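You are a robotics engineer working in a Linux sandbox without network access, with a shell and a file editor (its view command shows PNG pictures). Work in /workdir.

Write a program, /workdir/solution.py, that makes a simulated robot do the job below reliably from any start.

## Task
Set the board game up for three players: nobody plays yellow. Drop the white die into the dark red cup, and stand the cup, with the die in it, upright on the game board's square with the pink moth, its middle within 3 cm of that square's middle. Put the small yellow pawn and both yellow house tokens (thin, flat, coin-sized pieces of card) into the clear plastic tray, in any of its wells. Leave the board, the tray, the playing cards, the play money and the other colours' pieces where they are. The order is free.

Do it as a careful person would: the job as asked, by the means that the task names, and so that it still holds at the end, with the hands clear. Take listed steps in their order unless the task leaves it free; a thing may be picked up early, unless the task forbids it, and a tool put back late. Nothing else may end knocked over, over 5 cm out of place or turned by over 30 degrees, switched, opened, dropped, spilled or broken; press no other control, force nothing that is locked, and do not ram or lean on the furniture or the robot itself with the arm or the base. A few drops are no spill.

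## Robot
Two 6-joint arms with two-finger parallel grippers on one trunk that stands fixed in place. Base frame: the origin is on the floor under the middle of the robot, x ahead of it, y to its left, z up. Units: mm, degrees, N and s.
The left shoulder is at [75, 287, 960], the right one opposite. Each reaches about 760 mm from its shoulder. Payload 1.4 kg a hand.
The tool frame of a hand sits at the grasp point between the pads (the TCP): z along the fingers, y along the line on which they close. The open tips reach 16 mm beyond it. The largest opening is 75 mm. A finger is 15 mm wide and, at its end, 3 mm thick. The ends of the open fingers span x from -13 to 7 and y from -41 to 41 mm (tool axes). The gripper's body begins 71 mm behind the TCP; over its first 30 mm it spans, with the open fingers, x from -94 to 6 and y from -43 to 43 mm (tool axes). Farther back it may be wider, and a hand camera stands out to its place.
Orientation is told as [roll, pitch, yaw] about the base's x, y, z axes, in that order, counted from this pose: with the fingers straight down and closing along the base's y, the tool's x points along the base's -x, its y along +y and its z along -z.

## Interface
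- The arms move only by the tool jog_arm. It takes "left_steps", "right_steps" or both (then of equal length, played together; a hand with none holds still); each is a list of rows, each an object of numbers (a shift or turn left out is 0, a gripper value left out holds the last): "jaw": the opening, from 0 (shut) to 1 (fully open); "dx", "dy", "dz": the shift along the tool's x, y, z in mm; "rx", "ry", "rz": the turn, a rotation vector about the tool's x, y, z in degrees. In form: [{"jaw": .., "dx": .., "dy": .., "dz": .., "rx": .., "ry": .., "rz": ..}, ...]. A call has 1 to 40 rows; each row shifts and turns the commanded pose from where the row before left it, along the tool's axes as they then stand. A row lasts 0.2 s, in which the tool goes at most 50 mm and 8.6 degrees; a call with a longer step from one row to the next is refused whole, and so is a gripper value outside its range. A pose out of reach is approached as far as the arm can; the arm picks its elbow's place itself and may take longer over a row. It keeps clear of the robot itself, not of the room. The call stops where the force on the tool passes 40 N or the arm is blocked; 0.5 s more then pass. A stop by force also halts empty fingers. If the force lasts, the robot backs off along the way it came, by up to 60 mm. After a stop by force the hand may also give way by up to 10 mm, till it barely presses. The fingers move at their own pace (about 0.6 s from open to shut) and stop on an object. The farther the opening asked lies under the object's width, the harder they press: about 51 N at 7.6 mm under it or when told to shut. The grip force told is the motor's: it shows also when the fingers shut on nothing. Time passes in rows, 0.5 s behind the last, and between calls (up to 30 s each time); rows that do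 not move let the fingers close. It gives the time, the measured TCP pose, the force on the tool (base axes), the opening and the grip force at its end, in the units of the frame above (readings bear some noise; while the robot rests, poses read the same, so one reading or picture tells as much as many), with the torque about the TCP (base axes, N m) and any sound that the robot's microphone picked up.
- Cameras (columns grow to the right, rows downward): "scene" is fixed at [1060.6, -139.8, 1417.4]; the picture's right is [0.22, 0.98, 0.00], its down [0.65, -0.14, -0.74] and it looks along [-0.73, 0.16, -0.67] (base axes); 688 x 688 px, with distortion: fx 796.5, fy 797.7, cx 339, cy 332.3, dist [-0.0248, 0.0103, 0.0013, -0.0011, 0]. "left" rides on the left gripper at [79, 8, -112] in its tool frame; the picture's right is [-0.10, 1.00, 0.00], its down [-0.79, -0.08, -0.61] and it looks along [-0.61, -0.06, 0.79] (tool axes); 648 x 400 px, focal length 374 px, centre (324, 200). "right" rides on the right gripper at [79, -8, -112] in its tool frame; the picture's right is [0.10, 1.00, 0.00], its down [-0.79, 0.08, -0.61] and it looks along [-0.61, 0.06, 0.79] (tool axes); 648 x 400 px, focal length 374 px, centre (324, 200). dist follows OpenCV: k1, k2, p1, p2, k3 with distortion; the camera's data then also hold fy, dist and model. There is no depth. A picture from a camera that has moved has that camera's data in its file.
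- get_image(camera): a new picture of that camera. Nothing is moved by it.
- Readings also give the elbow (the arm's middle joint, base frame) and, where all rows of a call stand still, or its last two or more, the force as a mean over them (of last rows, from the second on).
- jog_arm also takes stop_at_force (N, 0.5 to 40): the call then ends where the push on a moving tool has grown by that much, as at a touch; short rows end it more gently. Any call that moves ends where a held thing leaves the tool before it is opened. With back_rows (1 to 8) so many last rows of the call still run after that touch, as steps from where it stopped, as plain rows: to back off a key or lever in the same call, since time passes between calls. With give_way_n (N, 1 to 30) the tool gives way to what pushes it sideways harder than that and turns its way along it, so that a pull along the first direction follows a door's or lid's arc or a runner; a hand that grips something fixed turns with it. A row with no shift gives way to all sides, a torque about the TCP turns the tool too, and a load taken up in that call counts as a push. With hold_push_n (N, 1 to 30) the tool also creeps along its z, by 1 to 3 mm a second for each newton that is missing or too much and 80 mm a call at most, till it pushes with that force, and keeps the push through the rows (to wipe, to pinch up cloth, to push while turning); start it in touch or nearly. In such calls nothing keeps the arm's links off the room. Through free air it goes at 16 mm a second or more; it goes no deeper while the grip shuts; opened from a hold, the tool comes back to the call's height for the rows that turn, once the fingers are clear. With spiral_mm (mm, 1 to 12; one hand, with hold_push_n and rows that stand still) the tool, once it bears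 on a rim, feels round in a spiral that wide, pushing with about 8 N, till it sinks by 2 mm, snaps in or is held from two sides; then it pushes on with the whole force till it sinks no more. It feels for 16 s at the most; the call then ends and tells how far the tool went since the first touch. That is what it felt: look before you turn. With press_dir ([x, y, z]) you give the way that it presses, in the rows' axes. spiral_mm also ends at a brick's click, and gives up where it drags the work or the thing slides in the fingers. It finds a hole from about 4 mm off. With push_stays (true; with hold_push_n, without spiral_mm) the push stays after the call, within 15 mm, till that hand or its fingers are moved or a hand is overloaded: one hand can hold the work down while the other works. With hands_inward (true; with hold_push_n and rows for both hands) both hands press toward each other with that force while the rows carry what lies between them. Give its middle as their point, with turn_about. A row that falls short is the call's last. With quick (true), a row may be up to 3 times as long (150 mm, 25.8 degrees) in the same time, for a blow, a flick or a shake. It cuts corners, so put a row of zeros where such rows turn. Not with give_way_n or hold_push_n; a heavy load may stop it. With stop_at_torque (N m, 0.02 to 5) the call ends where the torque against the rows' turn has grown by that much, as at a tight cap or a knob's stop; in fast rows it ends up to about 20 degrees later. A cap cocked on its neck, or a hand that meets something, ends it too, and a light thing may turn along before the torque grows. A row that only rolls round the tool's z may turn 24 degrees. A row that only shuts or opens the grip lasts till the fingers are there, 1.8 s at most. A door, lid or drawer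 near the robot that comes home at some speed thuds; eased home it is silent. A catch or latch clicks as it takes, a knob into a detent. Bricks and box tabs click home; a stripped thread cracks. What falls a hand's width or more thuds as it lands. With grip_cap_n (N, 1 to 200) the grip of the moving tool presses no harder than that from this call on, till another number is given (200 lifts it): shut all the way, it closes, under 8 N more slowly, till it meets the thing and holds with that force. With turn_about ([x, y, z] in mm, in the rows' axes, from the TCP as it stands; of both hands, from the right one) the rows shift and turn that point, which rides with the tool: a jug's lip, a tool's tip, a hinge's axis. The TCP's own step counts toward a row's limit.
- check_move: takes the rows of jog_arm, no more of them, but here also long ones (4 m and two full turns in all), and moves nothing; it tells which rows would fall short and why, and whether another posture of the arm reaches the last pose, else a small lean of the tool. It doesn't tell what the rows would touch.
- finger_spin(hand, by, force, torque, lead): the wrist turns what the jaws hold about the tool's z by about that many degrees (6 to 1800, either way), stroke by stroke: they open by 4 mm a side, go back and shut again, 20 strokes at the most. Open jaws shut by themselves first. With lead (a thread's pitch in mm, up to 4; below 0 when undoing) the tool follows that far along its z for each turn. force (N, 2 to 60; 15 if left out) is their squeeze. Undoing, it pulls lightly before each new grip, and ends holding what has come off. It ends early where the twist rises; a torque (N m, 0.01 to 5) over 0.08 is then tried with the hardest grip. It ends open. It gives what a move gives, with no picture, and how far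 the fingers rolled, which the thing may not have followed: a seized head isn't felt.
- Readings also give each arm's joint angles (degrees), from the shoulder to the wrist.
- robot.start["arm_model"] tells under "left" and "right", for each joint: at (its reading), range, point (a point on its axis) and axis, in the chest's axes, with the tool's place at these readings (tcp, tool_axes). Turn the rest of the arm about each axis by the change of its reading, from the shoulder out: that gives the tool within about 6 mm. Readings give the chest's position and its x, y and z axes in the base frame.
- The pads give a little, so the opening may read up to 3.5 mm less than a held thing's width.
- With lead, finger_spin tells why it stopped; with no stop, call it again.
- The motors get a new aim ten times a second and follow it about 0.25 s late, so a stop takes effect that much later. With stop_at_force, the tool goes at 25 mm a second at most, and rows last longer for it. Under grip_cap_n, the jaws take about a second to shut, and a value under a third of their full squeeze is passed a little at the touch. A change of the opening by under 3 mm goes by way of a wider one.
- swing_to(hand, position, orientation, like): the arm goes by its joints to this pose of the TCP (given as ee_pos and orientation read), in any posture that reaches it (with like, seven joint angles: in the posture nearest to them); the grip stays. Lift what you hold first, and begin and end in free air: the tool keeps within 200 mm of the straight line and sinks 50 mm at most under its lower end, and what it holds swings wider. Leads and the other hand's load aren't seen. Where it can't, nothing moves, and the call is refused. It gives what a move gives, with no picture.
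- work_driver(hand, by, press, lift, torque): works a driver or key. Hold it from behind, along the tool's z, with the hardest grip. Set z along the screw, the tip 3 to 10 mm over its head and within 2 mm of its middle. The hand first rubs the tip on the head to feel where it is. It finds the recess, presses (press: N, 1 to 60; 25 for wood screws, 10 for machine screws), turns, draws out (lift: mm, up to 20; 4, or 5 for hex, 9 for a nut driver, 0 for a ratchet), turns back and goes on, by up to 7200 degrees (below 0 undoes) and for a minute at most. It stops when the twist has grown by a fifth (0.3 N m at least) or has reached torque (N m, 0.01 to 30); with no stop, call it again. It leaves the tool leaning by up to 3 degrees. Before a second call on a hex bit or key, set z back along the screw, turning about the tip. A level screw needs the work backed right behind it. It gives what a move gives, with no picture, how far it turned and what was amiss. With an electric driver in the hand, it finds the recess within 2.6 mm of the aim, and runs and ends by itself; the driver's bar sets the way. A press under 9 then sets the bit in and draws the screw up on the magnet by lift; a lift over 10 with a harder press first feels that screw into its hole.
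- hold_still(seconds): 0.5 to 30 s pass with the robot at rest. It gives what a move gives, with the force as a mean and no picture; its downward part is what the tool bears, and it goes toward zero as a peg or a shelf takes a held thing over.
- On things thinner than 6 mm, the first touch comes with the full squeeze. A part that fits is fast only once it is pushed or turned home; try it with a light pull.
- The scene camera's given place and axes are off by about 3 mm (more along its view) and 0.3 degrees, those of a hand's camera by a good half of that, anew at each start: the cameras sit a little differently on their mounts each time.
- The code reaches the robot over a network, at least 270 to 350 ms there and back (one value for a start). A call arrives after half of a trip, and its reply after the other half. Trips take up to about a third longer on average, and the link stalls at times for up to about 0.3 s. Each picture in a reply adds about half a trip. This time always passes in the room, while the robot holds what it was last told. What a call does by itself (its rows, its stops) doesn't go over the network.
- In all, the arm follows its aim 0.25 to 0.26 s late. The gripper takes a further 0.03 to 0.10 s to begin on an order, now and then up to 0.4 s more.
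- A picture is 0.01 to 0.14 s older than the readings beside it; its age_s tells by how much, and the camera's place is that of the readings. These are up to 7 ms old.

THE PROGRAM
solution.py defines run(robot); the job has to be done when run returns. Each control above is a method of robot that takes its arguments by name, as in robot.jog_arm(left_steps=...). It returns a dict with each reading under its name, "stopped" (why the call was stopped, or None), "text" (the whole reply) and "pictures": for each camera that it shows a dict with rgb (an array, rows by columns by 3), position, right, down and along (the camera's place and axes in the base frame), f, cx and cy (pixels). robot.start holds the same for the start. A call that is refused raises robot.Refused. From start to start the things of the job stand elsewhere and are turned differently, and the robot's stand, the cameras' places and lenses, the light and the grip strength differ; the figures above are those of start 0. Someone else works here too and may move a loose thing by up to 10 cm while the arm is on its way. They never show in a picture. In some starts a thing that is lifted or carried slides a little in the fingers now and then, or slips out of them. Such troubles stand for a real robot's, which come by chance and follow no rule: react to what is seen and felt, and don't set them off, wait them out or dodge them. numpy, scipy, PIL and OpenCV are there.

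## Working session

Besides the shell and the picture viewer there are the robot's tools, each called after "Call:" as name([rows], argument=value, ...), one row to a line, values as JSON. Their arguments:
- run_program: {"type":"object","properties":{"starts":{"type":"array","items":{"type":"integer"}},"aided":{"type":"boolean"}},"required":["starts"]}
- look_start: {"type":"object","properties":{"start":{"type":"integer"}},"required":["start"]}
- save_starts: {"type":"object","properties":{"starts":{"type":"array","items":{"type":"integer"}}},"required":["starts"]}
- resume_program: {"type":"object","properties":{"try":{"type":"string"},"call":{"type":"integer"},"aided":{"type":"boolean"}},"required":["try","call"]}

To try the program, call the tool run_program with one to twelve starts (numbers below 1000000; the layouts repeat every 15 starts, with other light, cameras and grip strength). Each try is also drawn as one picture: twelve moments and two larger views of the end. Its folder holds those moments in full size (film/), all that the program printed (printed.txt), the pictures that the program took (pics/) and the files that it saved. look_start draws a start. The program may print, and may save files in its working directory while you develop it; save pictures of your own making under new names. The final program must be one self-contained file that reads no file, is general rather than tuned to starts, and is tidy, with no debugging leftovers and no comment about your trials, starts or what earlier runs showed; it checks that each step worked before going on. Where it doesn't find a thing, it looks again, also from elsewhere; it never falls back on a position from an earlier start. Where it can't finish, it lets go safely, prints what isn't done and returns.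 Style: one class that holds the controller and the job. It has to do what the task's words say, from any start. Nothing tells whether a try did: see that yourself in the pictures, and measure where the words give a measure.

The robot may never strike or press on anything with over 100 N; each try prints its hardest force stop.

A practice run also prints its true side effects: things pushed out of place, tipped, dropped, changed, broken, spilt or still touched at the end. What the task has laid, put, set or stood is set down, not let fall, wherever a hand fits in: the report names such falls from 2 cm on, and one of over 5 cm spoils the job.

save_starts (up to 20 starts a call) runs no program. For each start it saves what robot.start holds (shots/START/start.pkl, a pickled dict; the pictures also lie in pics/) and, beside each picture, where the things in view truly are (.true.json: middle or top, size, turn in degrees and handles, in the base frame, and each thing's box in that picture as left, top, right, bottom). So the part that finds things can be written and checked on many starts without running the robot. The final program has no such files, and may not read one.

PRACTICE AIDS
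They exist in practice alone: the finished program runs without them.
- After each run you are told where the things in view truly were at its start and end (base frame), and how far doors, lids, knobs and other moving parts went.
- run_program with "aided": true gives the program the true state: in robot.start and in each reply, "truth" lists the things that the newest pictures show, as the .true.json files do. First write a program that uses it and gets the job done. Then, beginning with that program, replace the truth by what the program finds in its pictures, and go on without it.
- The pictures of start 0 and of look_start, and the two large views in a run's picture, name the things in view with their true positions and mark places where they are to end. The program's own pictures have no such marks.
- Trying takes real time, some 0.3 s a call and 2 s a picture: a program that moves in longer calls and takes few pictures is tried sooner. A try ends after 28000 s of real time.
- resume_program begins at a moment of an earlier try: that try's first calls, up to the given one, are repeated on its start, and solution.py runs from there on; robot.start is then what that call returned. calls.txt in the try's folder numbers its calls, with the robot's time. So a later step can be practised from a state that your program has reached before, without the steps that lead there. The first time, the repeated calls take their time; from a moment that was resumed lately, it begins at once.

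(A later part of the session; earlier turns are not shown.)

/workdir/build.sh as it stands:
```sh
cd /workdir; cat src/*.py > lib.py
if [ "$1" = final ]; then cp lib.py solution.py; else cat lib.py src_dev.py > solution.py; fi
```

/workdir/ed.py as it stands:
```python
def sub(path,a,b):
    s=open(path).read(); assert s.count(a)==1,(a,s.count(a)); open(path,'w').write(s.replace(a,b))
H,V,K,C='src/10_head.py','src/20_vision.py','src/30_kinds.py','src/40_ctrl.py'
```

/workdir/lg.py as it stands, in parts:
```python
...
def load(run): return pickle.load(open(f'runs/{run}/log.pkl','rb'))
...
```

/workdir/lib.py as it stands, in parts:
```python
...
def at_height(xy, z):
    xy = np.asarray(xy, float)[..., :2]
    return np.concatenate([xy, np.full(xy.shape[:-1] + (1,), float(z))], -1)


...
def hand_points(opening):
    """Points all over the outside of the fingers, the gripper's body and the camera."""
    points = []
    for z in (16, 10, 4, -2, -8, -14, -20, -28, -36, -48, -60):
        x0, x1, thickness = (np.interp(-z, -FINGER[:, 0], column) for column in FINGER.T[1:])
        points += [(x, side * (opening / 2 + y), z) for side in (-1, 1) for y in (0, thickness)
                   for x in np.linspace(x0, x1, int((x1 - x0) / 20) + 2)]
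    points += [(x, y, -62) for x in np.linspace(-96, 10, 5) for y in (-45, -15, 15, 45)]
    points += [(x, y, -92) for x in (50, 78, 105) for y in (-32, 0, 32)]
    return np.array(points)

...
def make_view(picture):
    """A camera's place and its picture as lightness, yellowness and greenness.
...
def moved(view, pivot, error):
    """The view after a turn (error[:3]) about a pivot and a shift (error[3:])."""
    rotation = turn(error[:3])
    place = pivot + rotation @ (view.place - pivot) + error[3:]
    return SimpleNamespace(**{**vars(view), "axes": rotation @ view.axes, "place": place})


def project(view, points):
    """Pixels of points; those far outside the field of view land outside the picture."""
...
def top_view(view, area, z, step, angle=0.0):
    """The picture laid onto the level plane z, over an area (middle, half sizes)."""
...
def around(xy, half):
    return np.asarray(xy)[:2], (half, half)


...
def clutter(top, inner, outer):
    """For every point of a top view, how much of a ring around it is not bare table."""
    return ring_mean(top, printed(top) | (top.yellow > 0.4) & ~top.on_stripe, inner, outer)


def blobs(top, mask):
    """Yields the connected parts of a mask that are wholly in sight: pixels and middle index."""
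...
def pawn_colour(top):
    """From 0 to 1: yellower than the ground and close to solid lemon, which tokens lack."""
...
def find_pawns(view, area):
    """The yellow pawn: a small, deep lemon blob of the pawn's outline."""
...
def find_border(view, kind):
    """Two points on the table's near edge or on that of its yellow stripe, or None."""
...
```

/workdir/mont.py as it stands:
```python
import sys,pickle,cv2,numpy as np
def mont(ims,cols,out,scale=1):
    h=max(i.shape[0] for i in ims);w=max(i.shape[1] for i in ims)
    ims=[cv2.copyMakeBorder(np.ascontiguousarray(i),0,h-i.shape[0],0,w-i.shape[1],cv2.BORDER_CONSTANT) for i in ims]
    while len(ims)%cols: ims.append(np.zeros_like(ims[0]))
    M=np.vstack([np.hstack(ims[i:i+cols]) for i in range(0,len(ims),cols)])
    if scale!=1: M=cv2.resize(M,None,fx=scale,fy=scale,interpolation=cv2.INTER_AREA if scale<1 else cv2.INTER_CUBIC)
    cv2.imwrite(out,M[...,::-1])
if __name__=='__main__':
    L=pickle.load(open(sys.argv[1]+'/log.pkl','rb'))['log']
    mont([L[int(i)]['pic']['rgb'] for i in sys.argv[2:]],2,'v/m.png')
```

Call:
run_program(starts=[182,183,186,188,189,190], aided=true)

```text
start 182: the program ran to its end; ended at 386 s after 188 calls; force stops 0; side effects: yellow pawn is still touched; picture: runs/059_start182/film.png
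truly, at the start (base frame, mm): die middle [371.0, 4.0, 746.0], turned -86.0 degrees; dice cup middle [363.0, -83.0, 778.0], turned 0.0 degrees; pink moth square top [495.0, -219.0, 741.0], turned -90.0 degrees; yellow pawn middle [375.0, 53.0, 745.0], turned -90.0 degrees; clear game tray middle [543.0, 106.0, 753.0], turned 159.0 degrees; yellow house token middle [375.0, 177.0, 740.0], turned -112.0 degrees; yellow house token middle [378.0, 275.0, 740.0], turned -34.0 degrees; yellow-backed silver whale card middle [403.0, -247.0, 746.0]; yellow-backed white egret card middle [403.0, -247.0, 745.0]; yellow-backed golden moth card middle [400.0, -247.0, 744.0]; yellow-backed red crane card middle [402.0, -248.0, 745.0]; yellow-backed night moth card middle [399.0, -247.0, 743.0]; yellow-backed sand crab card middle [397.0, -249.0, 742.0]; yellow-backed speckled hen card middle [401.0, -250.0, 744.0]; yellow-backed purple crab card middle [393.0, -249.0, 740.0]; yellow-backed turtle card middle [395.0, -251.0, 741.0]
truly, at the end (base frame, mm): die middle [371.0, 4.0, 746.0], turned -86.0 degrees; dice cup middle [363.0, -83.0, 778.0], turned 0.0 degrees; pink moth square top [495.0, -219.0, 741.0], turned -90.0 degrees; yellow pawn middle [512.0, 195.0, 756.0], turned -103.0 degrees; clear game tray middle [587.0, 88.0, 753.0], turned 155.0 degrees; yellow house token middle [375.0, 177.0, 740.0], turned -112.0 degrees; yellow house token middle [378.0, 275.0, 740.0], turned -34.0 degrees; blue-backed golden carp card middle [404.0, -352.0, 746.0]; blue-backed pink moth card middle [399.0, -347.0, 740.0]; blue-backed blue whale card middle [402.0, -343.0, 741.0]; blue-backed squid card middle [400.0, -357.0, 741.0]; blue-backed golden pheasant card middle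 [407.0, -353.0, 745.0]; blue-backed green carp card middle [407.0, -348.0, 745.0]; blue-backed green snail card middle [405.0, -342.0, 742.0]; blue-backed grey heron card middle [407.0, -344.0, 744.0]; blue-backed yellow fish card middle [403.0, -359.0, 742.0]
[375  53 745] rim44 tray[543 106] | GRIP | 
 | [410  61 745] rim14 tray[543 106] | the pawn does not show from close by | [410  61 745] rim14 tray[543 106] | slide(y87 [-0.2  1. ] [ 0  0 70]) | [401  67 745] rim25 tray[543 106] | GRIP | 
 | [485 201 745] rim11 tray[555 100] | GRIP | 
 | [448  72 745] rim12 tray[570  97] | GRIP | 
 | [520 193 745] rim11 tray[587  88] | GRIP |

start 183: the program crashed; ended at 93 s after 46 calls; force stops 0; side effects: yellow pawn is still touched; game tray is still touched; game tray does not stay where it was left; yellow pawn does not stay where it was left; picture: runs/059_start183/film.png
truly, at the start (base frame, mm): die middle [383.0, -22.0, 746.0], turned 19.0 degrees; dice cup middle [365.0, -142.0, 778.0], turned 155.0 degrees; pink moth square top [495.0, -218.0, 741.0], turned -90.0 degrees; yellow pawn middle [375.0, 53.0, 745.0], turned -90.0 degrees; clear game tray middle [562.0, 87.0, 753.0], turned -1.0 degrees; yellow house token middle [406.0, 180.0, 740.0], turned -148.0 degrees; yellow house token middle [400.0, 359.0, 740.0], turned -128.0 degrees; yellow-backed silver whale card middle [403.0, -246.0, 746.0]; yellow-backed golden moth card middle [401.0, -247.0, 744.0]; yellow-backed night moth card middle [400.0, -247.0, 743.0]; yellow-backed red crane card middle [403.0, -248.0, 745.0]; yellow-backed sand crab card middle [398.0, -249.0, 742.0]; yellow-backed purple crab card middle [394.0, -249.0, 740.0]; yellow-backed turtle card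 middle [396.0, -251.0, 741.0]; yellow-backed speckled hen card middle [402.0, -250.0, 744.0]; yellow-backed starfish card middle [407.0, -253.0, 742.0]
truly, at the end (base frame, mm): die middle [383.0, -22.0, 746.0], turned 19.0 degrees; dice cup middle [365.0, -142.0, 778.0], turned 155.0 degrees; pink moth square top [495.0, -218.0, 741.0], turned -90.0 degrees; yellow pawn middle [482.0, 226.0, 756.0], turned -87.0 degrees; clear game tray middle [573.0, 97.0, 762.0], turned 7.0 degrees; yellow house token middle [400.0, 359.0, 740.0], turned -128.0 degrees; blue-backed golden carp card middle [405.0, -352.0, 746.0]; blue-backed pink moth card middle [400.0, -347.0, 740.0]; blue-backed blue whale card middle [403.0, -343.0, 741.0]; blue-backed squid card middle [401.0, -357.0, 741.0]; blue-backed golden pheasant card middle [407.0, -353.0, 745.0]; blue-backed green snail card middle [406.0, -342.0, 742.0]; blue-backed green carp card middle [408.0, -348.0, 745.0]; blue-backed grey heron card middle [408.0, -344.0, 744.0]; yellow-backed turtle card middle [396.0, -251.0, 741.0]; yellow-backed purple crab card middle [394.0, -249.0, 740.0]
[375  53 745] rim92 tray[562  87] | GRIP | 
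 | [490 219 745] rim5 tray[563  82] | GRIP | 

Traceback (most recent call last):
  File "solution.py", line 1568, in run
    try: plant(KIND)
         ~~~~~^^^^^^
  File "solution.py", line 1555, in plant
    try: _,e=s.best([h],P,[-p[4]/4 for p in P],0)
             ~~~~~~^^^^^^^^^^^^^^^^^^^^^^^^^^^^^^
  File "solution.py", line 1104, in best
    for option in self.ranked(*choices):
                  ~~~~~~~~~~~^^^^^^^^^^
  File "solution.py", line 1089, in ranked
    effort = strain(hand, poses)
  File "solution.py", line 143, in strain
    arm = in_base(at_least(poses, TRAVEL_Z), WRIST)[..., 0, :] - SHOULDERS[hand]
                  ~~~~~~~~^^^^^^^^^^^^^^^^^
  File "solution.py", line 114, in at_least
    return raised(pose, np.maximum(z - pose[..., 2], 0))
                                       ~~~~^^^^^^^^
IndexError: index 2 is out of bounds for axis 0 with size 0

start 186: the program ran to its end; ended at 359 s after 181 calls; force stops 0; side effects: game tray was pushed out of place; yellow pawn is still touched; game tray is still touched; picture: runs/059_start186/film.png
truly, at the start (base frame, mm): die middle [408.0, 30.0, 746.0], turned 131.0 degrees; dice cup middle [416.0, -109.0, 778.0], turned 149.0 degrees; pink moth square top [545.0, -169.0, 741.0], turned -90.0 degrees; yellow pawn middle [425.0, 103.0, 745.0], turned -90.0 degrees; clear game tray middle [576.0, 232.0, 753.0], turned -1.0 degrees; yellow house token middle [393.0, 76.0, 740.0], turned 171.0 degrees; yellow house token middle [447.0, 354.0, 740.0], turned 124.0 degrees; yellow-backed purple crab card middle [443.0, -199.0, 740.0]; yellow-backed golden moth card middle [450.0, -197.0, 744.0]; yellow-backed sand crab card middle [447.0, -199.0, 742.0]; yellow-backed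 night moth card middle [449.0, -197.0, 743.0]; yellow-backed silver whale card middle [453.0, -197.0, 746.0]; yellow-backed turtle card middle [445.0, -201.0, 741.0]; yellow-backed white egret card middle [453.0, -197.0, 745.0]; yellow-backed red crane card middle [452.0, -198.0, 745.0]; yellow-backed speckled hen card middle [451.0, -200.0, 744.0]
truly, at the end (base frame, mm): die middle [397.0, 32.0, 746.0], turned 138.0 degrees; dice cup middle [416.0, -109.0, 778.0], turned 149.0 degrees; pink moth square top [545.0, -169.0, 741.0], turned -90.0 degrees; yellow pawn middle [495.0, 242.0, 753.0], turned -103.0 degrees; clear game tray middle [522.0, 91.0, 759.0], turned -17.0 degrees; yellow house token middle [393.0, 76.0, 740.0], turned 171.0 degrees; blue-backed golden carp card middle [454.0, -302.0, 746.0]; blue-backed squid card middle [450.0, -307.0, 741.0]; blue-backed pink moth card middle [449.0, -297.0, 740.0]; blue-backed yellow fish card middle [453.0, -309.0, 742.0]; blue-backed golden pheasant card middle [457.0, -303.0, 745.0]; blue-backed blue whale card middle [452.0, -293.0, 741.0]; blue-backed red beetle card middle [455.0, -307.0, 743.0]; blue-backed green carp card middle [457.0, -298.0, 745.0]; blue-backed brown snail card middle [457.0, -306.0, 744.0]; blue-backed green snail card middle [455.0, -292.0, 742.0]
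[425 103 745] rim55 tray[576 232] | GRIP | 
 | [501 358 745] rim5 tray[576 222] | GRIP | 
 | [496 254 745] rim17 tray[560 101] | GRIP | 
 | [528 244 745] rim9 tray[560 101] | slide(y180 [-1.   0.3] [  0 -20 -10]) | [489 250 745] rim13 tray[560 101] | slide(y170 [-0.9  0.4] [ 0  0 90]) | [466 262 745] rim24 tray[560 101] | GRIP | 
 | [505 241 745] rim9 tray[560  97] | GRIP |

start 188: the program crashed; ended at 27 s after 15 calls; force stops 0; side effects: yellow pawn is still touched; picture: runs/059_start188/film.png
truly, at the start (base frame, mm): die middle [398.0, 15.0, 746.0], turned 83.0 degrees; dice cup middle [417.0, -80.0, 778.0], turned 65.0 degrees; pink moth square top [545.0, -168.0, 741.0], turned -90.0 degrees; yellow pawn middle [425.0, 103.0, 745.0], turned -90.0 degrees; clear game tray middle [619.0, 164.0, 753.0], turned -19.0 degrees; yellow house token middle [426.0, 334.0, 740.0], turned -93.0 degrees; yellow house token middle [503.0, 399.0, 740.0], turned 13.0 degrees; yellow-backed purple crab card middle [444.0, -199.0, 740.0]; yellow-backed golden moth card middle [451.0, -197.0, 744.0]; yellow-backed sand crab card middle [448.0, -199.0, 742.0]; yellow-backed night moth card middle [450.0, -197.0, 743.0]; yellow-backed silver whale card middle [453.0, -196.0, 746.0]; yellow-backed turtle card middle [446.0, -201.0, 741.0]; yellow-backed red crane card middle [453.0, -198.0, 745.0]; yellow-backed speckled hen card middle [452.0, -200.0, 744.0]; yellow-backed starfish card middle [457.0, -203.0, 742.0]
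truly, at the end (base frame, mm): die middle [398.0, 15.0, 746.0], turned 83.0 degrees; dice cup middle [417.0, -80.0, 778.0], turned 65.0 degrees; pink moth square top [545.0, -168.0, 741.0], turned -90.0 degrees; yellow pawn middle [421.0, 107.0, 756.0], turned -98.0 degrees; clear game tray middle [619.0, 164.0, 753.0], turned -19.0 degrees; yellow house token middle [426.0, 334.0, 740.0], turned -93.0 degrees; yellow house token middle [503.0, 399.0, 740.0], turned 13.0 degrees; yellow-backed night moth card middle [450.0, -197.0, 743.0]; yellow-backed golden moth card middle [451.0, -197.0, 744.0]; yellow-backed silver whale card middle [453.0, -196.0, 746.0]; yellow-backed white egret card middle [454.0, -197.0, 745.0]; yellow-backed red crane card middle [453.0, -198.0, 745.0]; yellow-backed purple crab card middle [444.0, -199.0, 740.0]; yellow-backed sand crab card middle [448.0, -199.0, 742.0]; yellow-backed speckled hen card middle [452.0, -200.0, 744.0]; yellow-backed turtle card middle [446.0, -201.0, 741.0]
[425 103 745] rim70 tray[619 164] | GRIP | 

Traceback (most recent call last):
  File "solution.py", line 1568, in run
    try: plant(KIND)
         ~~~~~^^^^^^
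  File "solution.py", line 1558, in plant
    else: raise RuntimeError('no spot')
          ^^^^^^^^^^^^^^^^^^^^^^^^^^^^^
RuntimeError: no spot

start 189: the program ran to its end; ended at 523 s after 257 calls; force stops 0; side effects: none; picture: runs/059_start189/film.png
truly, at the start (base frame, mm): die middle [373.0, 34.0, 746.0], turned 127.0 degrees; dice cup middle [400.0, -86.0, 778.0], turned 66.0 degrees; pink moth square top [495.0, -169.0, 741.0], turned -90.0 degrees; yellow pawn middle [375.0, 103.0, 745.0], turned -90.0 degrees; clear game tray middle [568.0, 180.0, 753.0], turned 175.0 degrees; yellow house token middle [394.0, 333.0, 740.0], turned 99.0 degrees; yellow house token middle [401.0, 214.0, 740.0], turned 69.0 degrees; yellow-backed silver whale card middle [403.0, -197.0, 746.0]; yellow-backed golden moth card middle [400.0, -197.0, 744.0]; yellow-backed night moth card middle [399.0, -197.0, 743.0]; yellow-backed red crane card middle [402.0, -198.0, 745.0]; yellow-backed sand crab card middle [397.0, -199.0, 742.0]; yellow-backed purple crab card middle [393.0, -199.0, 740.0]; yellow-backed turtle card middle [395.0, -201.0, 741.0]; yellow-backed speckled hen card middle [401.0, -200.0, 744.0]; yellow-backed starfish card middle [406.0, -203.0, 742.0]
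truly, at the end (base frame, mm): die middle [373.0, 34.0, 746.0], turned 127.0 degrees; dice cup middle [400.0, -86.0, 778.0], turned 66.0 degrees; pink moth square top [495.0, -169.0, 741.0], turned -90.0 degrees; yellow pawn middle [529.0, 272.0, 745.0], turned 6.0 degrees; clear game tray middle [570.0, 135.0, 753.0], turned 180.0 degrees; yellow house token middle [394.0, 333.0, 740.0], turned 99.0 degrees; yellow house token middle [401.0, 214.0, 740.0], turned 69.0 degrees; blue-backed golden carp card middle [404.0, -302.0, 746.0]; blue-backed squid card middle [400.0, -307.0, 741.0]; blue-backed pink moth card middle [399.0, -297.0, 740.0]; blue-backed golden pheasant card middle [407.0, -303.0, 745.0]; blue-backed yellow fish card middle [403.0, -309.0, 742.0]; blue-backed red beetle card middle [405.0, -307.0, 743.0]; blue-backed blue whale card middle [402.0, -293.0, 741.0]; blue-backed brown snail card middle [407.0, -306.0, 744.0]; blue-backed green carp card middle [407.0, -298.0, 745.0]
truly, parts that move: game box lid turns from 0 (shut) to 150 (open) degrees: -0 at the start, -0 to -0 on the way, -0 at the end
[375 103 745] rim92 tray[568 180] | GRIP | 
 | [536 274 745] rim4 tray[570 137] | no pawn is in sight | [536 274 745] rim4 tray[570 137] | slide(y186 [-1.   0.1] [  0 -20   0]) | [529 272 745] rim5 tray[570 135] | no pawn is in sight | [529 272 745] rim5 tray[570 135] | no pawn is in sight | [529 272 745] rim5 tray[570 135] | no pawn is in sight | [529 272 745] rim5 tray[570 135] | no pawn is in sight | [529 272 745] rim5 tray[570 135] | no pawn is in sight |

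start 190: the program ran to its end; ended at 479 s after 248 calls; force stops 0; side effects: yellow pawn is still touched; picture: runs/059_start190/film.png
truly, at the start (base frame, mm): die middle [431.0, 24.0, 746.0], turned 47.0 degrees; dice cup middle [432.0, -68.0, 778.0], turned 123.0 degrees; pink moth square top [545.0, -169.0, 741.0], turned -90.0 degrees; yellow pawn middle [425.0, 103.0, 745.0], turned -90.0 degrees; clear game tray middle [601.0, 94.0, 753.0], turned 4.0 degrees; yellow house token middle [410.0, 147.0, 740.0], turned 94.0 degrees; yellow house token middle [457.0, 400.0, 740.0], turned -156.0 degrees; yellow-backed golden moth card middle [450.0, -197.0, 744.0]; yellow-backed purple crab card middle [443.0, -199.0, 740.0]; yellow-backed night moth card middle [449.0, -197.0, 743.0]; yellow-backed silver whale card middle [453.0, -197.0, 746.0]; yellow-backed sand crab card middle [447.0, -199.0, 742.0]; yellow-backed white egret card middle [453.0, -197.0, 745.0]; yellow-backed turtle card middle [445.0, -201.0, 741.0]; yellow-backed red crane card middle [452.0, -198.0, 745.0]; yellow-backed speckled hen card middle [451.0, -200.0, 744.0]
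truly, at the end (base frame, mm): die middle [430.0, 23.0, 746.0], turned 45.0 degrees; dice cup middle [432.0, -68.0, 778.0], turned 123.0 degrees; pink moth square top [545.0, -169.0, 741.0], turned -90.0 degrees; yellow pawn middle [494.0, 248.0, 757.0], turned -117.0 degrees; clear game tray middle [617.0, 115.0, 753.0], turned 12.0 degrees; yellow house token middle [410.0, 147.0, 740.0], turned 94.0 degrees; yellow house token middle [457.0, 400.0, 740.0], turned -156.0 degrees; blue-backed golden carp card middle [454.0, -302.0, 746.0]; blue-backed squid card middle [450.0, -307.0, 741.0]; blue-backed pink moth card middle [449.0, -297.0, 740.0]; blue-backed yellow fish card middle [453.0, -309.0, 742.0]; blue-backed golden pheasant card middle [457.0, -303.0, 745.0]; blue-backed blue whale card middle [452.0, -293.0, 741.0]; blue-backed red beetle card middle [455.0, -307.0, 743.0]; blue-backed brown snail card middle [457.0, -306.0, 744.0]; blue-backed green carp card middle [457.0, -298.0, 745.0]
[425 103 745] rim81 tray[601  94] | GRIP | 
 | [513 229 745] rim9 tray[601  94] | slide(y176 [-0.9  0.3] [  0 -10   0]) | [514 225 745] rim5 tray[601  94] | the pawn does not show from close by | [514 225 745] rim5 tray[601  94] | the pawn is not in the fingers | [400 246 745] rim91 tray[617 115] | GRIP | 
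 | [526 245 745] rim14 tray[617 115] | slide(y340 [-0.8  0.6] [ 0  0 90]) | [495 258 745] rim33 tray[617 115] | GRIP | 
 | [540 253 745] rim19 tray[617 115] | slide(y331 [-0.9  0.4] [  0   0 100]) | [497 269 745] rim44 tray[617 115] | GRIP | 
 | [499 247 745] rim22 tray[617 115] | GRIP |
```

```bash
cd /workdir && python - <<'E'
import cv2,numpy as np,glob
from mont import mont
ims=[]
for st in (183,186):
    f=sorted(glob.glob(f'runs/059_start{st}/film/*')); print(f[-4:])
    im=cv2.imread([x for x in f if x.endswith(('png','jpg'))][-1])[...,::-1]; print(im.shape)
    ims.append(cv2.resize(im,(648,int(648*im.shape[0]/im.shape[1])))[-400:])
for st,idx in ((183,[-1]),(189,[4,5,6,7,8]),(190,[3,4,5,6])):
    F=sorted(glob.glob(f'runs/059_start{st}/pics/*left.png'))
    for i in idx:
        im=cv2.imread(F[i])[...,::-1]; im=(255*(im/255.)**.7).astype(np.uint8).copy(); cv2.putText(im,F[i][14:],(3,20),0,.7,(255,255,0),2); ims.append(im)
mont(ims,3,'v/m.png',1)
E
grep -v '^  touch' runs/059_start182/dev.txt | sed -E 's/(cup|moth|token|die)\[[^|]*\|?//g; s/unseen.*//' | cut -c1-150 | sed -n 1,75p
```

```text
['runs/059_start183/film/08_66s.png', 'runs/059_start183/film/09_75s.png', 'runs/059_start183/film/10_80s.png', 'runs/059_start183/film/11_93s.png']
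(400, 640, 3)
['runs/059_start186/film/08_234s.png', 'runs/059_start186/film/09_268s.png', 'runs/059_start186/film/10_320s.png', 'runs/059_start186/film/11_359s.png']
(400, 640, 3)
[1 scene t=3.1] 
       tray[547. 110.]159 s0.80 e[3.7 3.5] |   pawn[378.  53.]90 s0.82 e[2.6 0.5] | 
== pick pawn
[2 left t=10.1] [328.  53. 884.  -0. -12.   1.]
       pawn[375.  54.]90 s0.89 e[0.1 0.6] | 
[3 left t=15.2] [373.  51. 794.  -0. -12.   1.]
      pawn[375.  54.]91 s0.91 e[0.2 1. ] | 
  lower left [371.   53.9 756.9   0.  -12.    1. ] miss [ 0.1  1.1 -0.4  0.   0.1  0. ] lag [ 1.3 -0.   3.4  0.2 -0.4 -0.1] True
  grip left 41.8 -> 25.8 slide [0.5 1.1]
  carried pawn [392.4  67.7 784.4   0.1 -12.2 -10.6] w 25.5 25.5
  lower left [394.7  66.3 755.2   0.  -12.  -11. ] miss [ 1.5 -1.1  0.1 -0.2 -0.4 -0.1] lag [ 4.4 -2.4  4.7 -0.3 -1.  -0. ] True
  grip left 25.5 -> 35.6 slide [ 0.6 -1.7]
  lower left [ 368.6   76.3  758.     0.     0.  -110. ] miss [ 0.4 -0.2 -1.3  0.   0.1  0.1] lag [ 2.4 -2.4  4.4  0.5 -0.4  0.4] True
[4 scene t=71.8] 
       tray[544. 110.]159 s0.78 e[1.2 4.4] |    pawn[409.  63.]85 s0.83 e[-0.5  1.8]   
== pick pawn
[5 left t=81.2] [ 413.   81.  887.    1.   -1. -109.]
     pawn[410.  62.]87 s0.90 e[-0.1  1.2]   
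[6 left t=86.0] [ 412.   63.  808.    1.   -1. -110.]
        
[7 left t=91.2] [ 412.   76.  879.   -0.   -0. -110.]
     pawn[410.  63.]87 s0.91 e[0.1 1.7]   
[8 left t=96.0] [ 412.   64.  807.    1.   -0. -110.]
        
[9 left t=101.2] [ 412.   77.  878.   -1.   -0. -110.]
     pawn[410.  63.]86 s0.90 e[0.1 2. ]   
[10 left t=106.3] [ 412.   64.  808.    1.   -0. -110.]
        
[11 left t=111.3] [ 412.   77.  880.   -0.   -0. -110.]
     pawn[410.  63.]86 s0.90 e[0.1 2.1]   
[12 left t=116.3] [ 410.   64.  809.    1.   -0. -110.]
        
[13 scene t=126.4] 
       tray[546. 110.]159 s0.78 e[2.9 3.9] |    pawn[410.  63.]86 s0.90 e[0.  1.9]   
== pick pawn
[14 left t=133.6] [402.  54. 887.  -0.   0.  70.]
       pawn[409.  61.]88 s0.86 e[-1.   0.4]   
[15 left t=138.4] [408.  63. 807.  -0.   0.  70.]
      pawn[409.  61.]87 s0.91 e[-1.1  0. ]   
== slide pawn [408.9  61. ] [-0.2  1. ]
  lower left [408.3  64.  769.5   0.    0.   70. ] miss [-1.   1.2 -0.3  0.5 -0.1 -0.1] lag [-0.2  0.3  4.4 -0.1  0.1  0.2] True
[16 left t=152.1] [396. 111. 817.   0.   1.  70.]
      
[17 scene t=158.6] 
       tray[546. 107.]159 s0.80 e[2.7 1.3] |    pawn[400.  67.]33 s0.84 e[-1.  -0.4]   
== pick pawn
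[18 left t=165.4] [351.  33. 882.  -1. -11.  33.]
       pawn[400.  67.]33 s0.83 e[-0.8 -0.5]   
[19 left t=170.7] [389.  56. 795.  -1. -12.  34.]
       pawn[401.  67.]33 s0.91 e[-0.4  0. ]   
  lower left [387.8  58.7 756.9   0.  -12.   33.3] miss [-0.1 -0.3  1.2 -0.  -0.1 -0.1] lag [ 1.  -2.7  5.7 -0.7 -0.1 -0.1] True
  grip left 42.3 -> 12.7 slide [ 0.7 -1.1]
  carried pawn [450.9 208.9 782.7   0.6 -12.4 -14.8] w 12.7 12.7
  lower left [451.6 208.4 756.4   0.  -12.  -14.9] miss [ 2.3 -0.5  0.5  0.2 -0.1 -0.4] lag [ 0.9  0.9  2.8  0.5 -0.1 -0. ] True
  grip left 12.7 -> 22.7 slide [-0.3  0.4]
  lower left [425.5 218.5 758.    0.    0.   70. ] miss [ 2.5 -1.   1.5 -0.3  0.  -0.1] lag [ 2.8 -0.6  4.6 -0.4 -0.3 -0.3] True
[20 scene t=224.8] 
          tray[558.  97.]156 s0.79 e[ 3.1 -2.8] | pawn[485. 202.]-5 s0.84 e[-0.5  1. ]   
== pick pawn
[21 left t=231.6] [374. 213. 882.  -2. -33.  -3.]
     pawn[485. 201.]-6 s0.89 e[-0.2  0.2]   
[22 left t=236.9] [469. 203. 794.  -0. -32.  -5.]
     pawn[484. 202.]-5 s0.91 e[-0.9  0.5]   
  lower left [465.7 203.1 756.7   0.  -32.   -4.8] miss [ 0.5 -0.8  0.6 -0.2 -0.5 -0.1] lag [ 2.4 -1.6  4.  -0.3 -0.6 -0.1] True
  grip left 42.2 -> 12.5 slide [ 2.1 -0.7]
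  carried pawn [416.2  81.4 782.7  -1.  -32.   -7.3] w 12.6 12.6
  lower left [415.9  82.9 755.3   0.  -32.   -7.5] miss [ 1.1 -0.4  1.2  0.1 -0.2  0.1] lag [ 3.  -1.9  7.1 -0.2 -0.6  0.2] True
  grip left 12.5 -> 22.5 slide [0.  3.6]
  lower left [390.3  94.3 758.    0.    0.   70. ] miss [-0.6  0.2  0.6  0.2  0.1 -0. ] lag [ 0.8 -0.1  3.3 -0.3 -0.2  0.1] True
[23 scene t=289.1] 
          tray[566.  96.]160 s0.77 e[-4.3 -1. ] | pawn[448.  72.]341 s0.71 e[-0.3  0.1]   
== pick pawn
[24 left t=296.3] [342. 107. 880.  -2. -33. -17.]
      pawn[448.  72.]340 s0.90 e[-0.  -0.4]   
[25 left t=301.7] [432.  76. 795.   0. -33. -20.]
```

View /workdir/v/m.png

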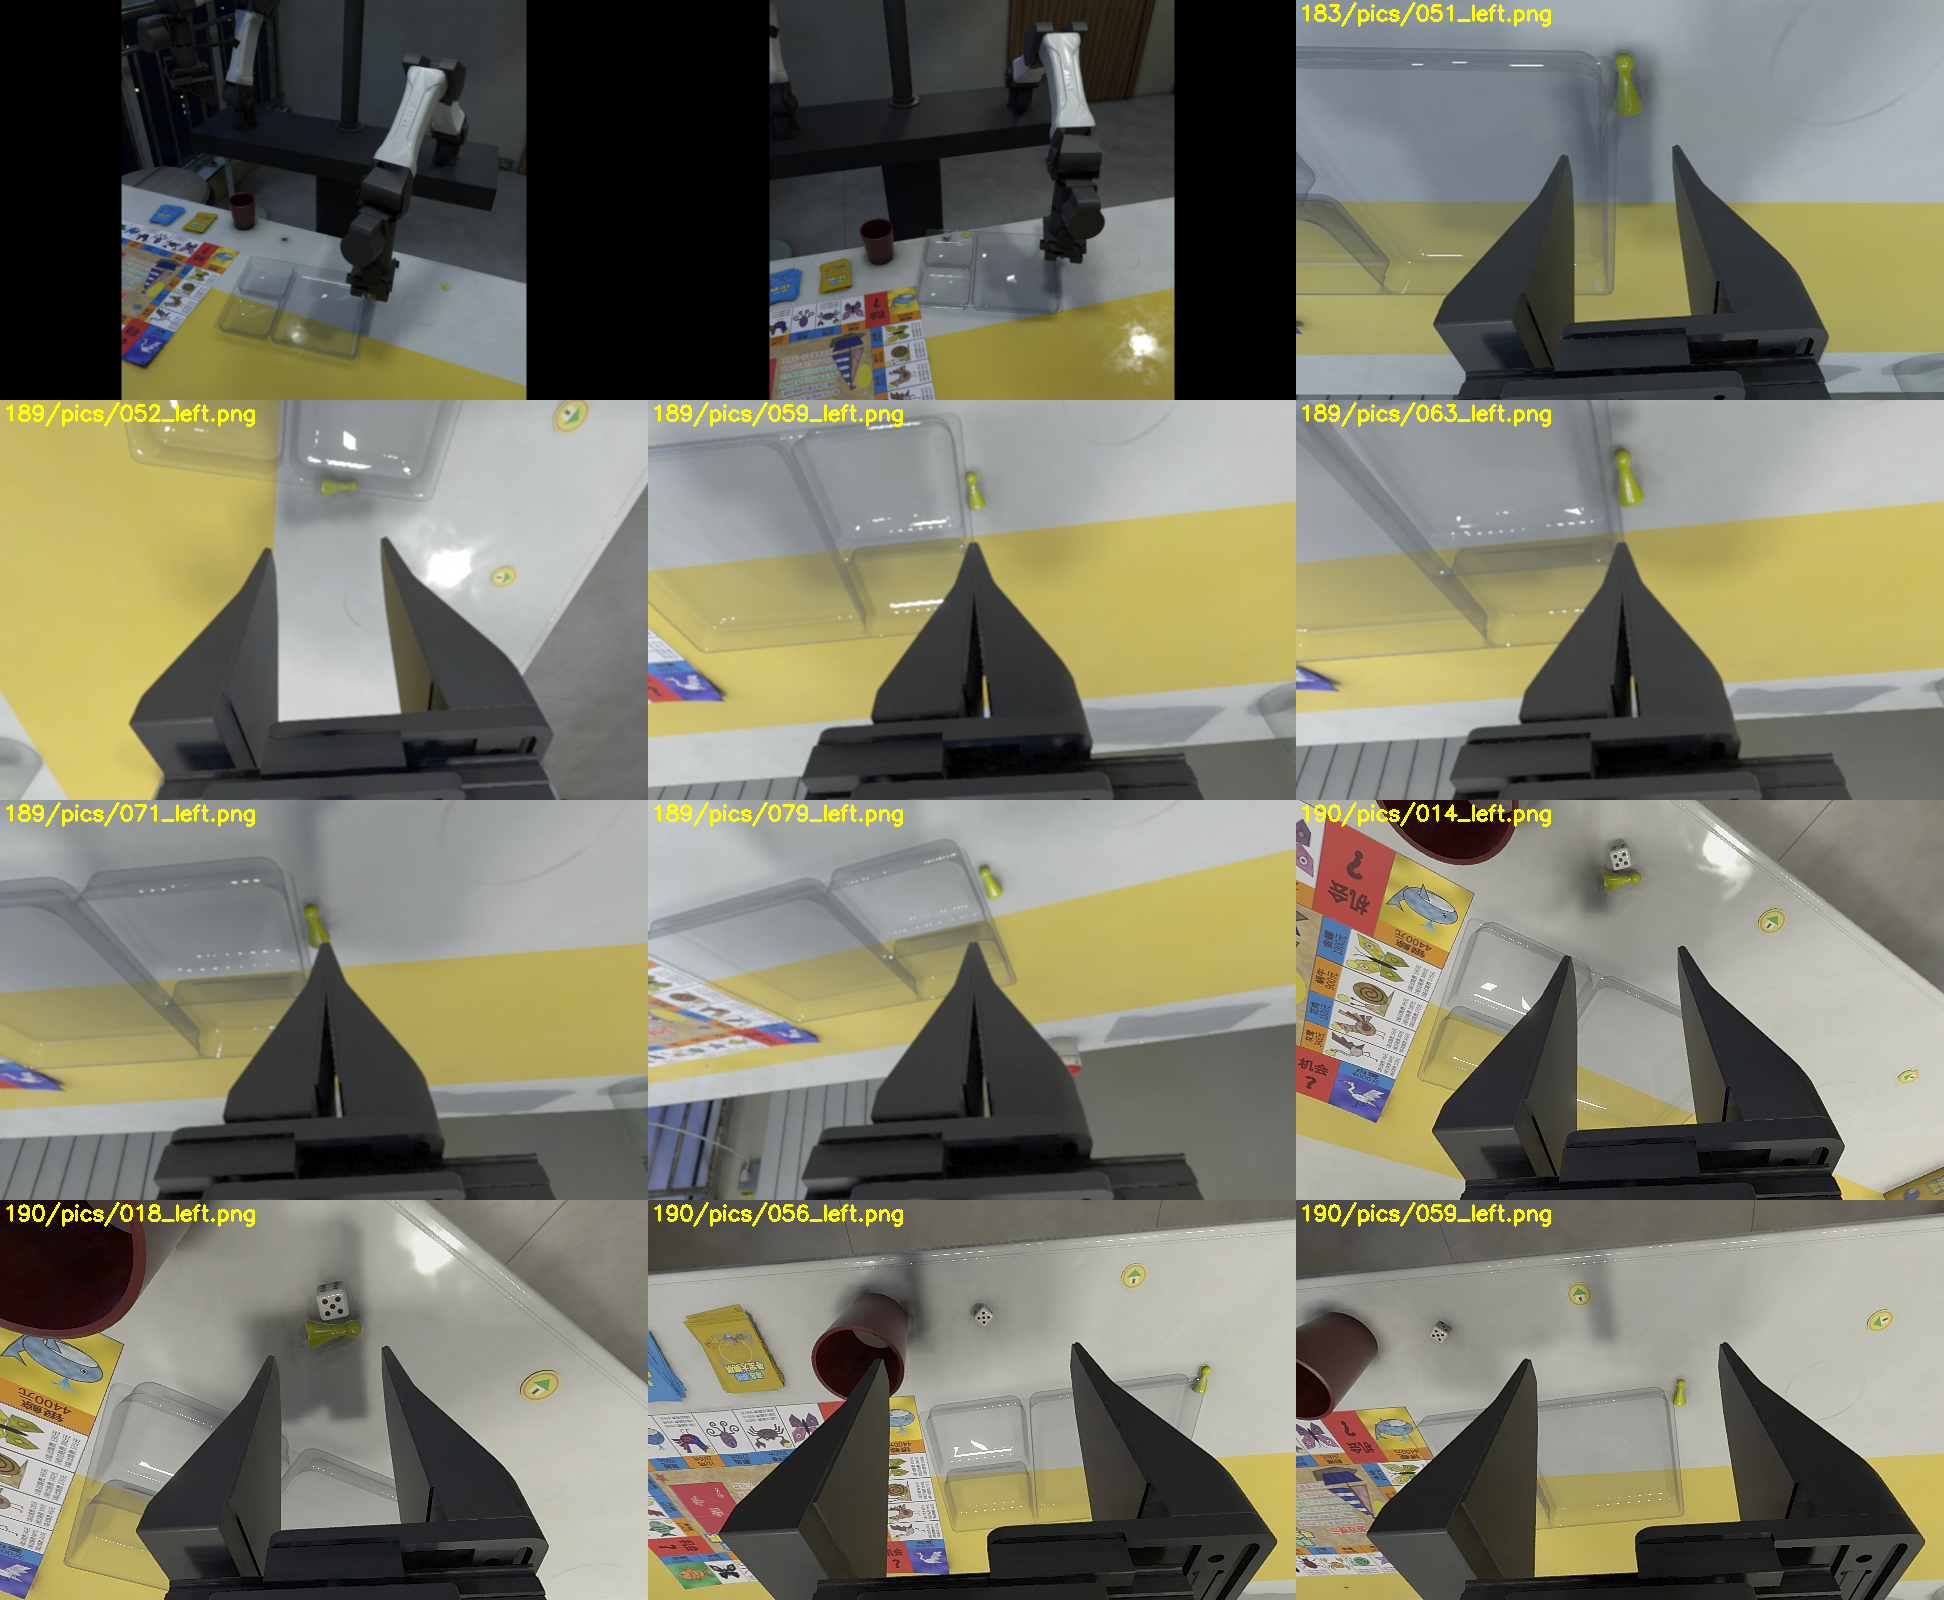

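```bash
cd /workdir && python - <<'E'
from ed import *
sub(H,'''    """Points all over the outside of the fingers, the gripper's body and the camera."""
    points = []
''','''    """Points all over the outside of the fingers, across the gap between them, on the gripper's body and the camera."""
    points = [(x, y, -2) for x in (-20, 7) for y in np.linspace(-opening / 2, opening / 2, 5)]
''')
E
sh build.sh; grep -v '^  touch' runs/059_start189/dev.txt | sed -E 's/(cup|moth|token|die)\[[^|]*\|?//g; s/unseen.*//' | cut -c1-130 | sed -n 14,62p | paste - - ; python - <<'E'
import json,cv2,glob,numpy as np
from lib import *
from mont import mont
ims=[]
for st,xy,sx,names in ((189,(533,273),580,sorted(glob.glob('runs/059_start189/pics/*left.png'))[4:12]),(182,(410,61),580,sorted(glob.glob('runs/059_start182/pics/*left.png'))[3:7]),(190,(514,225),630,sorted(glob.glob('runs/059_start190/pics/*left.png'))[9:17])):
  for f in names:
    m=json.load(open(f[:-3]+'json')); im=cv2.imread(f)[...,::-1]; m['rgb']=im; v=make_view(m); v.stripe_x=sx+10
    top=top_view(v,around(xy,35),745.5,0.35); px=project(v,at_height(top.xy,745.5)).astype(np.float32)
    a=cv2.remap(np.ascontiguousarray(im),px,None,1); b=np.dstack([np.clip(top.yellow/1.5,0,1)*255]*3).astype(np.uint8); b[...,0]=pawn_colour(top)*255
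    k=top.yellow>0.5
    print(f[-22:],[round(p.score,2) for p in find_pawns(v,around(xy,60))],np.percentile(top.yellow[k],[50,90]).round(2) if k.any() else'',np.median(top.green[k]).round(2) if k.any() else'')
    ims.append(np.vstack([a,b]))
mont(ims,10,'v/m.png',.7)
E
```

```text
[4 scene t=72.1] 	          tray[566. 127.]179 s0.82 e[-4.2 -9.9] | pawn[531. 265.]185 s0.84 e[-5.4 -9. ]   
== pick pawn	[5 left t=79.5] [441. 280. 878.   1. -29. -11.]
     pawn[540. 278.]12 s0.70 e[3.5 3.8]   	[6 left t=86.7] [544. 260. 885.  -2.   0. 103.]
      	[7 scene t=92.0] 
          tray[566. 127.]179 s0.82 e[-4.2 -9.8] | pawn[531. 266.]185 s0.84 e[-5.5 -8.2]   	== pick pawn
[8 left t=98.7] [488. 267. 884.   2.  -9.  -0.]	     pawn[531. 267.]186 s0.87 e[-4.7 -6.7]   
[9 left t=103.5] [528. 266. 811.   0. -21.  -0.]	     pawn[532. 269.]186 s0.88 e[-4.2 -5.4]   
== slide pawn [531.8 268.6] [-1.   0.1]	  lower left [526.3 268.6 770.6   0.  -20.    0. ] miss [ 0.6  0.5  0.6 -0.3 -0.1  0. ] lag [ 2.7 -0.6  7.2 -0.1 -0.7 -0. ] True
[10 left t=115.9] [484. 276. 817.  -0. -22.   0.]	        
[11 scene t=123.0] 	          tray[566. 127.]180 s0.82 e[-4.2 -8.4] | pawn[524. 264.]186 s0.84 e[-4.8 -8. ]   
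== pick pawn	[12 left t=130.2] [433. 277. 878.   1. -27. -12.]
     upended 	[13 scene t=136.2] 
          tray[566. 126.]180 s0.82 e[-4.2 -8.7]   	[14 left t=142.8] [324.  13. 929.   4.   0.   0.]
      	[15 left t=146.5] [318. 186. 923.  -2.   1.  -0.]
       	[16 right t=153.8] [ 316. -170.  926.    0.   -0.   -0.]
       	[17 left t=161.1] [320. 370. 924.   0.   0.   0.]
     upended   	[18 right t=168.7] [ 321. -330.  926.   -0.   -0.   -1.]
     	[19 left t=176.3] [318. 493. 925.  -1.  -1.  -0.]
     	[20 left t=181.9] [392.  23. 927.   6. -15.  -2.]
      	[21 left t=185.3] [393. 185. 923.  -2. -17.   1.]
     upended 	[22 right t=193.7] [ 391. -172.  926.   -0.  -18.   -0.]
      	[23 left t=202.3] [387. 365. 922.   2. -16.  -0.]
     upended  	[24 right t=210.8] [ 393. -330.  925.   -0.  -17.   -0.]
     	[25 left t=219.4] [388. 493. 924.  -0. -17.   1.]
        	
t189/pics/052_left.png [] [0.68 0.91] 0.05
t189/pics/059_left.png [np.float64(0.89)] [0.97 1.49] 0.03
t189/pics/063_left.png [np.float64(0.9)] [1.25 2.11] 0.03
t189/pics/071_left.png [np.float64(0.96)] [1.24 1.91] 0.03
t189/pics/079_left.png [np.float64(0.95)] [1.15 1.68] 0.03
t189/pics/086_left.png [] [0.7 0.9] 0.05
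t189/pics/089_left.png [] [0.69 0.85] 0.03
t189/pics/098_left.png [np.float64(0.62)] [0.76 1.09] 0.03
t182/pics/050_left.png [np.float64(0.9)] [1.22 2.06] 0.03
t182/pics/053_left.png [np.float64(0.91)] [1.5  2.27] 0.03
t182/pics/057_left.png [np.float64(0.9)] [1.26 2.09] 0.03
t182/pics/061_left.png [np.float64(0.91)] [1.46 2.21] 0.03
t190/pics/074_left.png [np.float64(0.93)] [1.48 2.2 ] 0.03
t190/pics/082_left.png [np.float64(0.79)] [0.87 1.51] 0.04
t190/pics/085_left.png [np.float64(0.92)] [1.16 1.69] 0.03
t190/pics/087_left.png [np.float64(0.9)] [1.29 2.08] 0.03
t190/pics/090_left.png [np.float64(0.96)] [1.51 2.16] 0.03
t190/pics/092_left.png [np.float64(0.92)] [1.32 2.08] 0.03
t190/pics/095_left.png [np.float64(0.94)] [1.54 2.16] 0.03
t190/pics/098_left.png [np.float64(0.95)] [1.64 2.64] 0.03
```

View /workdir/v/m.png

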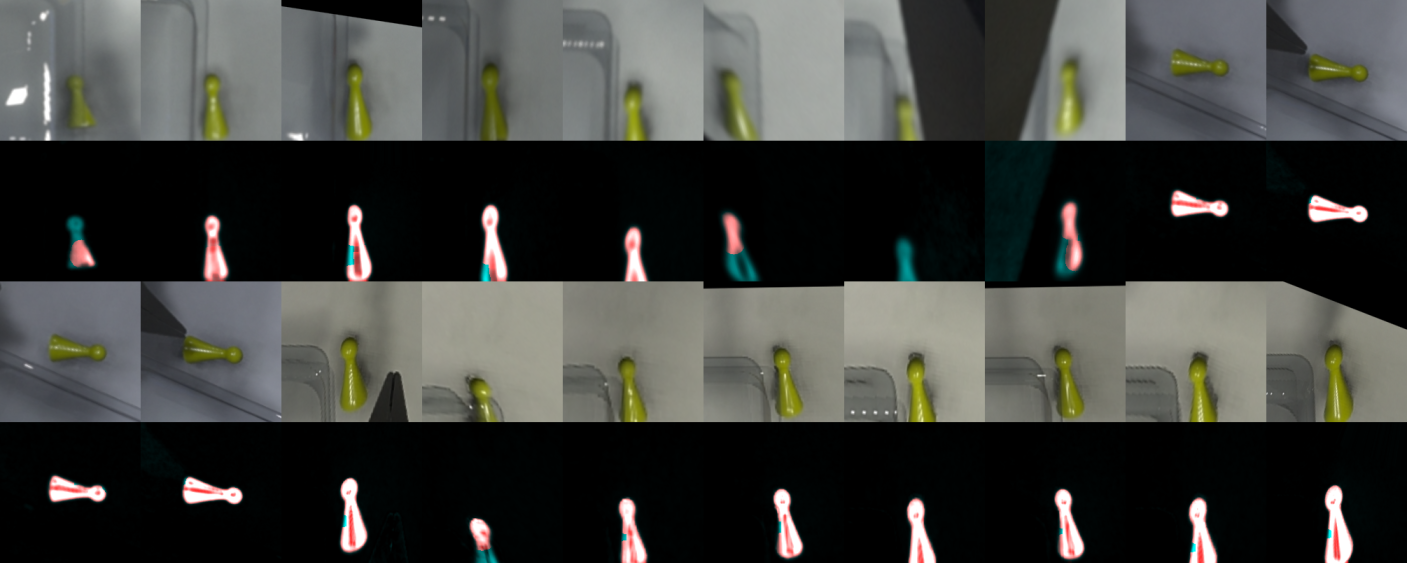

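```bash
cd /workdir && grep -A1 -E '^\[(10|11|12|13|17|21|23) ' runs/059_start189/dev.txt | cut -c1-330; ls runs/059_start189/pics/*.png | sed -n 4,26p | xargs -n1 basename | tr '\n' ' '; python - <<'E'
import json,cv2,glob,numpy as np
from lib import *
f='runs/059_start189/pics/079_left.png'
m=json.load(open(f[:-3]+'json')); im=cv2.imread(f)[...,::-1]; m['rgb']=im; v=make_view(m); v.stripe_x=590
print(v.place, find_pawns(v,around((433,277),220)),find_border(v,'stripe'),find_border(v,'edge'))
E
```

```text
[10 left t=115.9] [484. 276. 817.  -0. -22.   0.]
        unseen: ['cup', 'moth', 'token', 'token', 'die', 'tray'] 0.7s
[11 scene t=123.0] 
     cup[393. -97.] s0.89 e[ -7.  -10.7] | moth[ 488. -179.] s1.00 e[-7.2 -9.5] | token[389. 325.] s0.73 e[-4.6 -7.6] | token[396. 206.] s1.00 e[-4.7 -8.1] | die[367.  25.]35 s0.90 e[-5.8 -9.4] | tray[566. 127.]180 s0.82 e[-4.2 -8.4] | pawn[524. 264.]186 s0.84 e[-4.8 -8. ]   unseen: [] 2.1s
--
[12 left t=130.2] [433. 277. 878.   1. -27. -12.]
     upended token[525. 271.]0 s1.00 e[124.1  56.9]   unseen: ['cup', 'moth', 'token', 'token', 'die', 'tray'] 0.8s
[13 scene t=136.2] 
     cup[393. -97.] s0.89 e[ -7.  -10.7] | moth[ 488. -179.] s1.00 e[-7.3 -9.6] | token[389. 325.] s0.73 e[-4.6 -7.6] | token[396. 206.] s1.00 e[-4.8 -8.1] | die[367.  25.]35 s0.90 e[-5.9 -9.4] | tray[566. 126.]180 s0.82 e[-4.2 -8.7]   unseen: ['upended token'] 2.2s
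--
[17 left t=161.1] [320. 370. 924.   0.   0.   0.]
     upended token[526. 273.]0 s1.00 e[125.3  58.8] | token[391. 335.] s0.75 e[-3.3  1.5] | token[398. 215.] s0.72 e[-3.4  0.6]   unseen: ['cup', 'moth', 'die', 'tray'] 0.9s
--
[21 left t=185.3] [393. 185. 923.  -2. -17.   1.]
     upended token[527. 275.]0 s1.00 e[126.1  60.8]   unseen: ['cup', 'moth', 'die', 'tray', 'token', 'token'] 0.6s
--
[23 left t=202.3] [387. 365. 922.   2. -16.  -0.]
     upended token[528. 277.]0 s1.00 e[126.7  62.6] | token[400. 216.] s0.91 e[-1.1  1.7]   unseen: ['cup', 'moth', 'die', 'tray', 'token'] 0.8s
003_scene.png 004_scene.png 006_left.png 010_left.png 046_scene.png 047_scene.png 049_left.png 052_left.png 056_scene.png 057_scene.png 059_left.png 063_left.png 071_left.png 076_scene.png 077_scene.png 079_left.png 083_scene.png 084_scene.png 086_left.png 089_left.png 093_right.png 098_left.png 103_right.png [313.  307.6 932.4] [namespace(xy=array([561.24034621, 273.47637842]), yaw=np.float64(185.25189969772165), score=np.float64(0.9518333967288187))] [[622.39175111 288.20699005]
 [625.60824889 354.65015281]] None
```

```bash
cd /workdir && python - <<'E'
import json,cv2,glob,numpy as np
from lib import *
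from mont import mont
np.set_printoptions(precision=1,suppress=True)
ims=[]
for n in ('049','079'):
  f=f'runs/059_start189/pics/{n}_left.png'
  m=json.load(open(f[:-3]+'json')); im=cv2.imread(f)[...,::-1]; m['rgb']=im; v0=make_view(m); v0.stripe_x=575
  for a in (0,1,2,3,3.5,4,4.5,5,6):
    v=moved(v0,v0.place,np.array([0,a,0,0,0,0.]))
    r=find_pawns(v,around((433,277),220)); top=top_view(v,around((433,277),220),745.5,.7)
    B=[(top.xy[i],round(b.sum()*.49),round(float(clutter(top,19,27)[i]),2)) for b,i in blobs(top,pawn_colour(top)>.5)]
    print(n,a,[(p.xy,round(p.yaw),round(float(p.score),2)) for p in r],B,find_border(v,'stripe')[0])
    t=top_view(v,around((561-6.7*a,274),30),745.5,.4); b=np.dstack([np.clip(t.yellow/1.5,0,1)*255]*3).astype(np.uint8); b[...,0]=pawn_colour(t)*255; ims.append(b)
mont(ims,9,'v/m.png',1)
E
```

```text
049 0 [(array([568.5, 275.7]), 12, 0.64)] [(array([564.6, 274.9]), 228, 0.05)] [620.2 285.1]
049 1 [(array([555.8, 275.2]), 186, 0.75)] [(array([558.3, 275.6]), 277, 0.02)] [607.8 271.8]
049 2 [(array([548.6, 275.8]), 185, 0.93)] [(array([553.4, 276.3]), 335, 0.01)] [596.8 262.9]
049 3 [(array([547. , 277.8]), 12, 0.69)] [(array([545., 277.]), 319, 0.01)] [585.6 243. ]
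049 3.5 [(array([543. , 278.1]), 12, 0.69)] [(array([540.8, 277. ]), 306, 0.01)] [580.3 235.7]
049 4 [(array([538.6, 278.4]), 12, 0.71)] [(array([537.3, 277.7]), 289, 0.01)] [574.9 223.4]
049 4.5 [(array([534.3, 278.4]), 10, 0.7)] [(array([533.1, 277.7]), 284, 0.0)] [569.5 207.6]
049 5 [(array([525.2, 277.7]), 186, 0.72)] [(array([527.5, 278.4]), 236, -0.0)] [564.6 201.3]
049 6 [(array([523.1, 279.3]), 9, 0.67)] [(array([520.5, 279.1]), 231, -0.0)] [555.2 188.6]
079 0 [(array([563.1, 274.8]), 13, 0.66)] [(array([559.7, 274.2]), 266, 0.04)] [622.4 288.2]
079 1 [(array([550.6, 274.4]), 186, 0.8)] [(array([554.1, 274.9]), 322, 0.01)] [610.9 291.9]
079 2 [(array([543.2, 275. ]), 186, 0.93)] [(array([547.8, 275.6]), 347, 0.02)] [598.4 262.9]
079 3 [(array([534.6, 275.8]), 186, 0.79)] [(array([538. , 276.3]), 303, 0.0)] [586.9 244. ]
079 3.5 [(array([536.9, 277.1]), 12, 0.7)] [(array([535.2, 276.3]), 305, 0.01)] [581.3 233.4]
079 4 [(array([532.7, 277.7]), 11, 0.69)] [(array([531., 277.]), 293, 0.0)] [576.  223.8]
079 4.5 [(array([529.1, 277.8]), 11, 0.69)] [(array([527.5, 277. ]), 290, 0.0)] [571.5 226.4]
079 5 [(array([519.7, 276.9]), 187, 0.72)] [(array([521.9, 277.7]), 242, -0.0)] [566.  211.5]
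079 6 [(array([512.3, 277.6]), 186, 0.69)] [(array([514.9, 278.4]), 226, -0.0)] [556.1 191.5]
```

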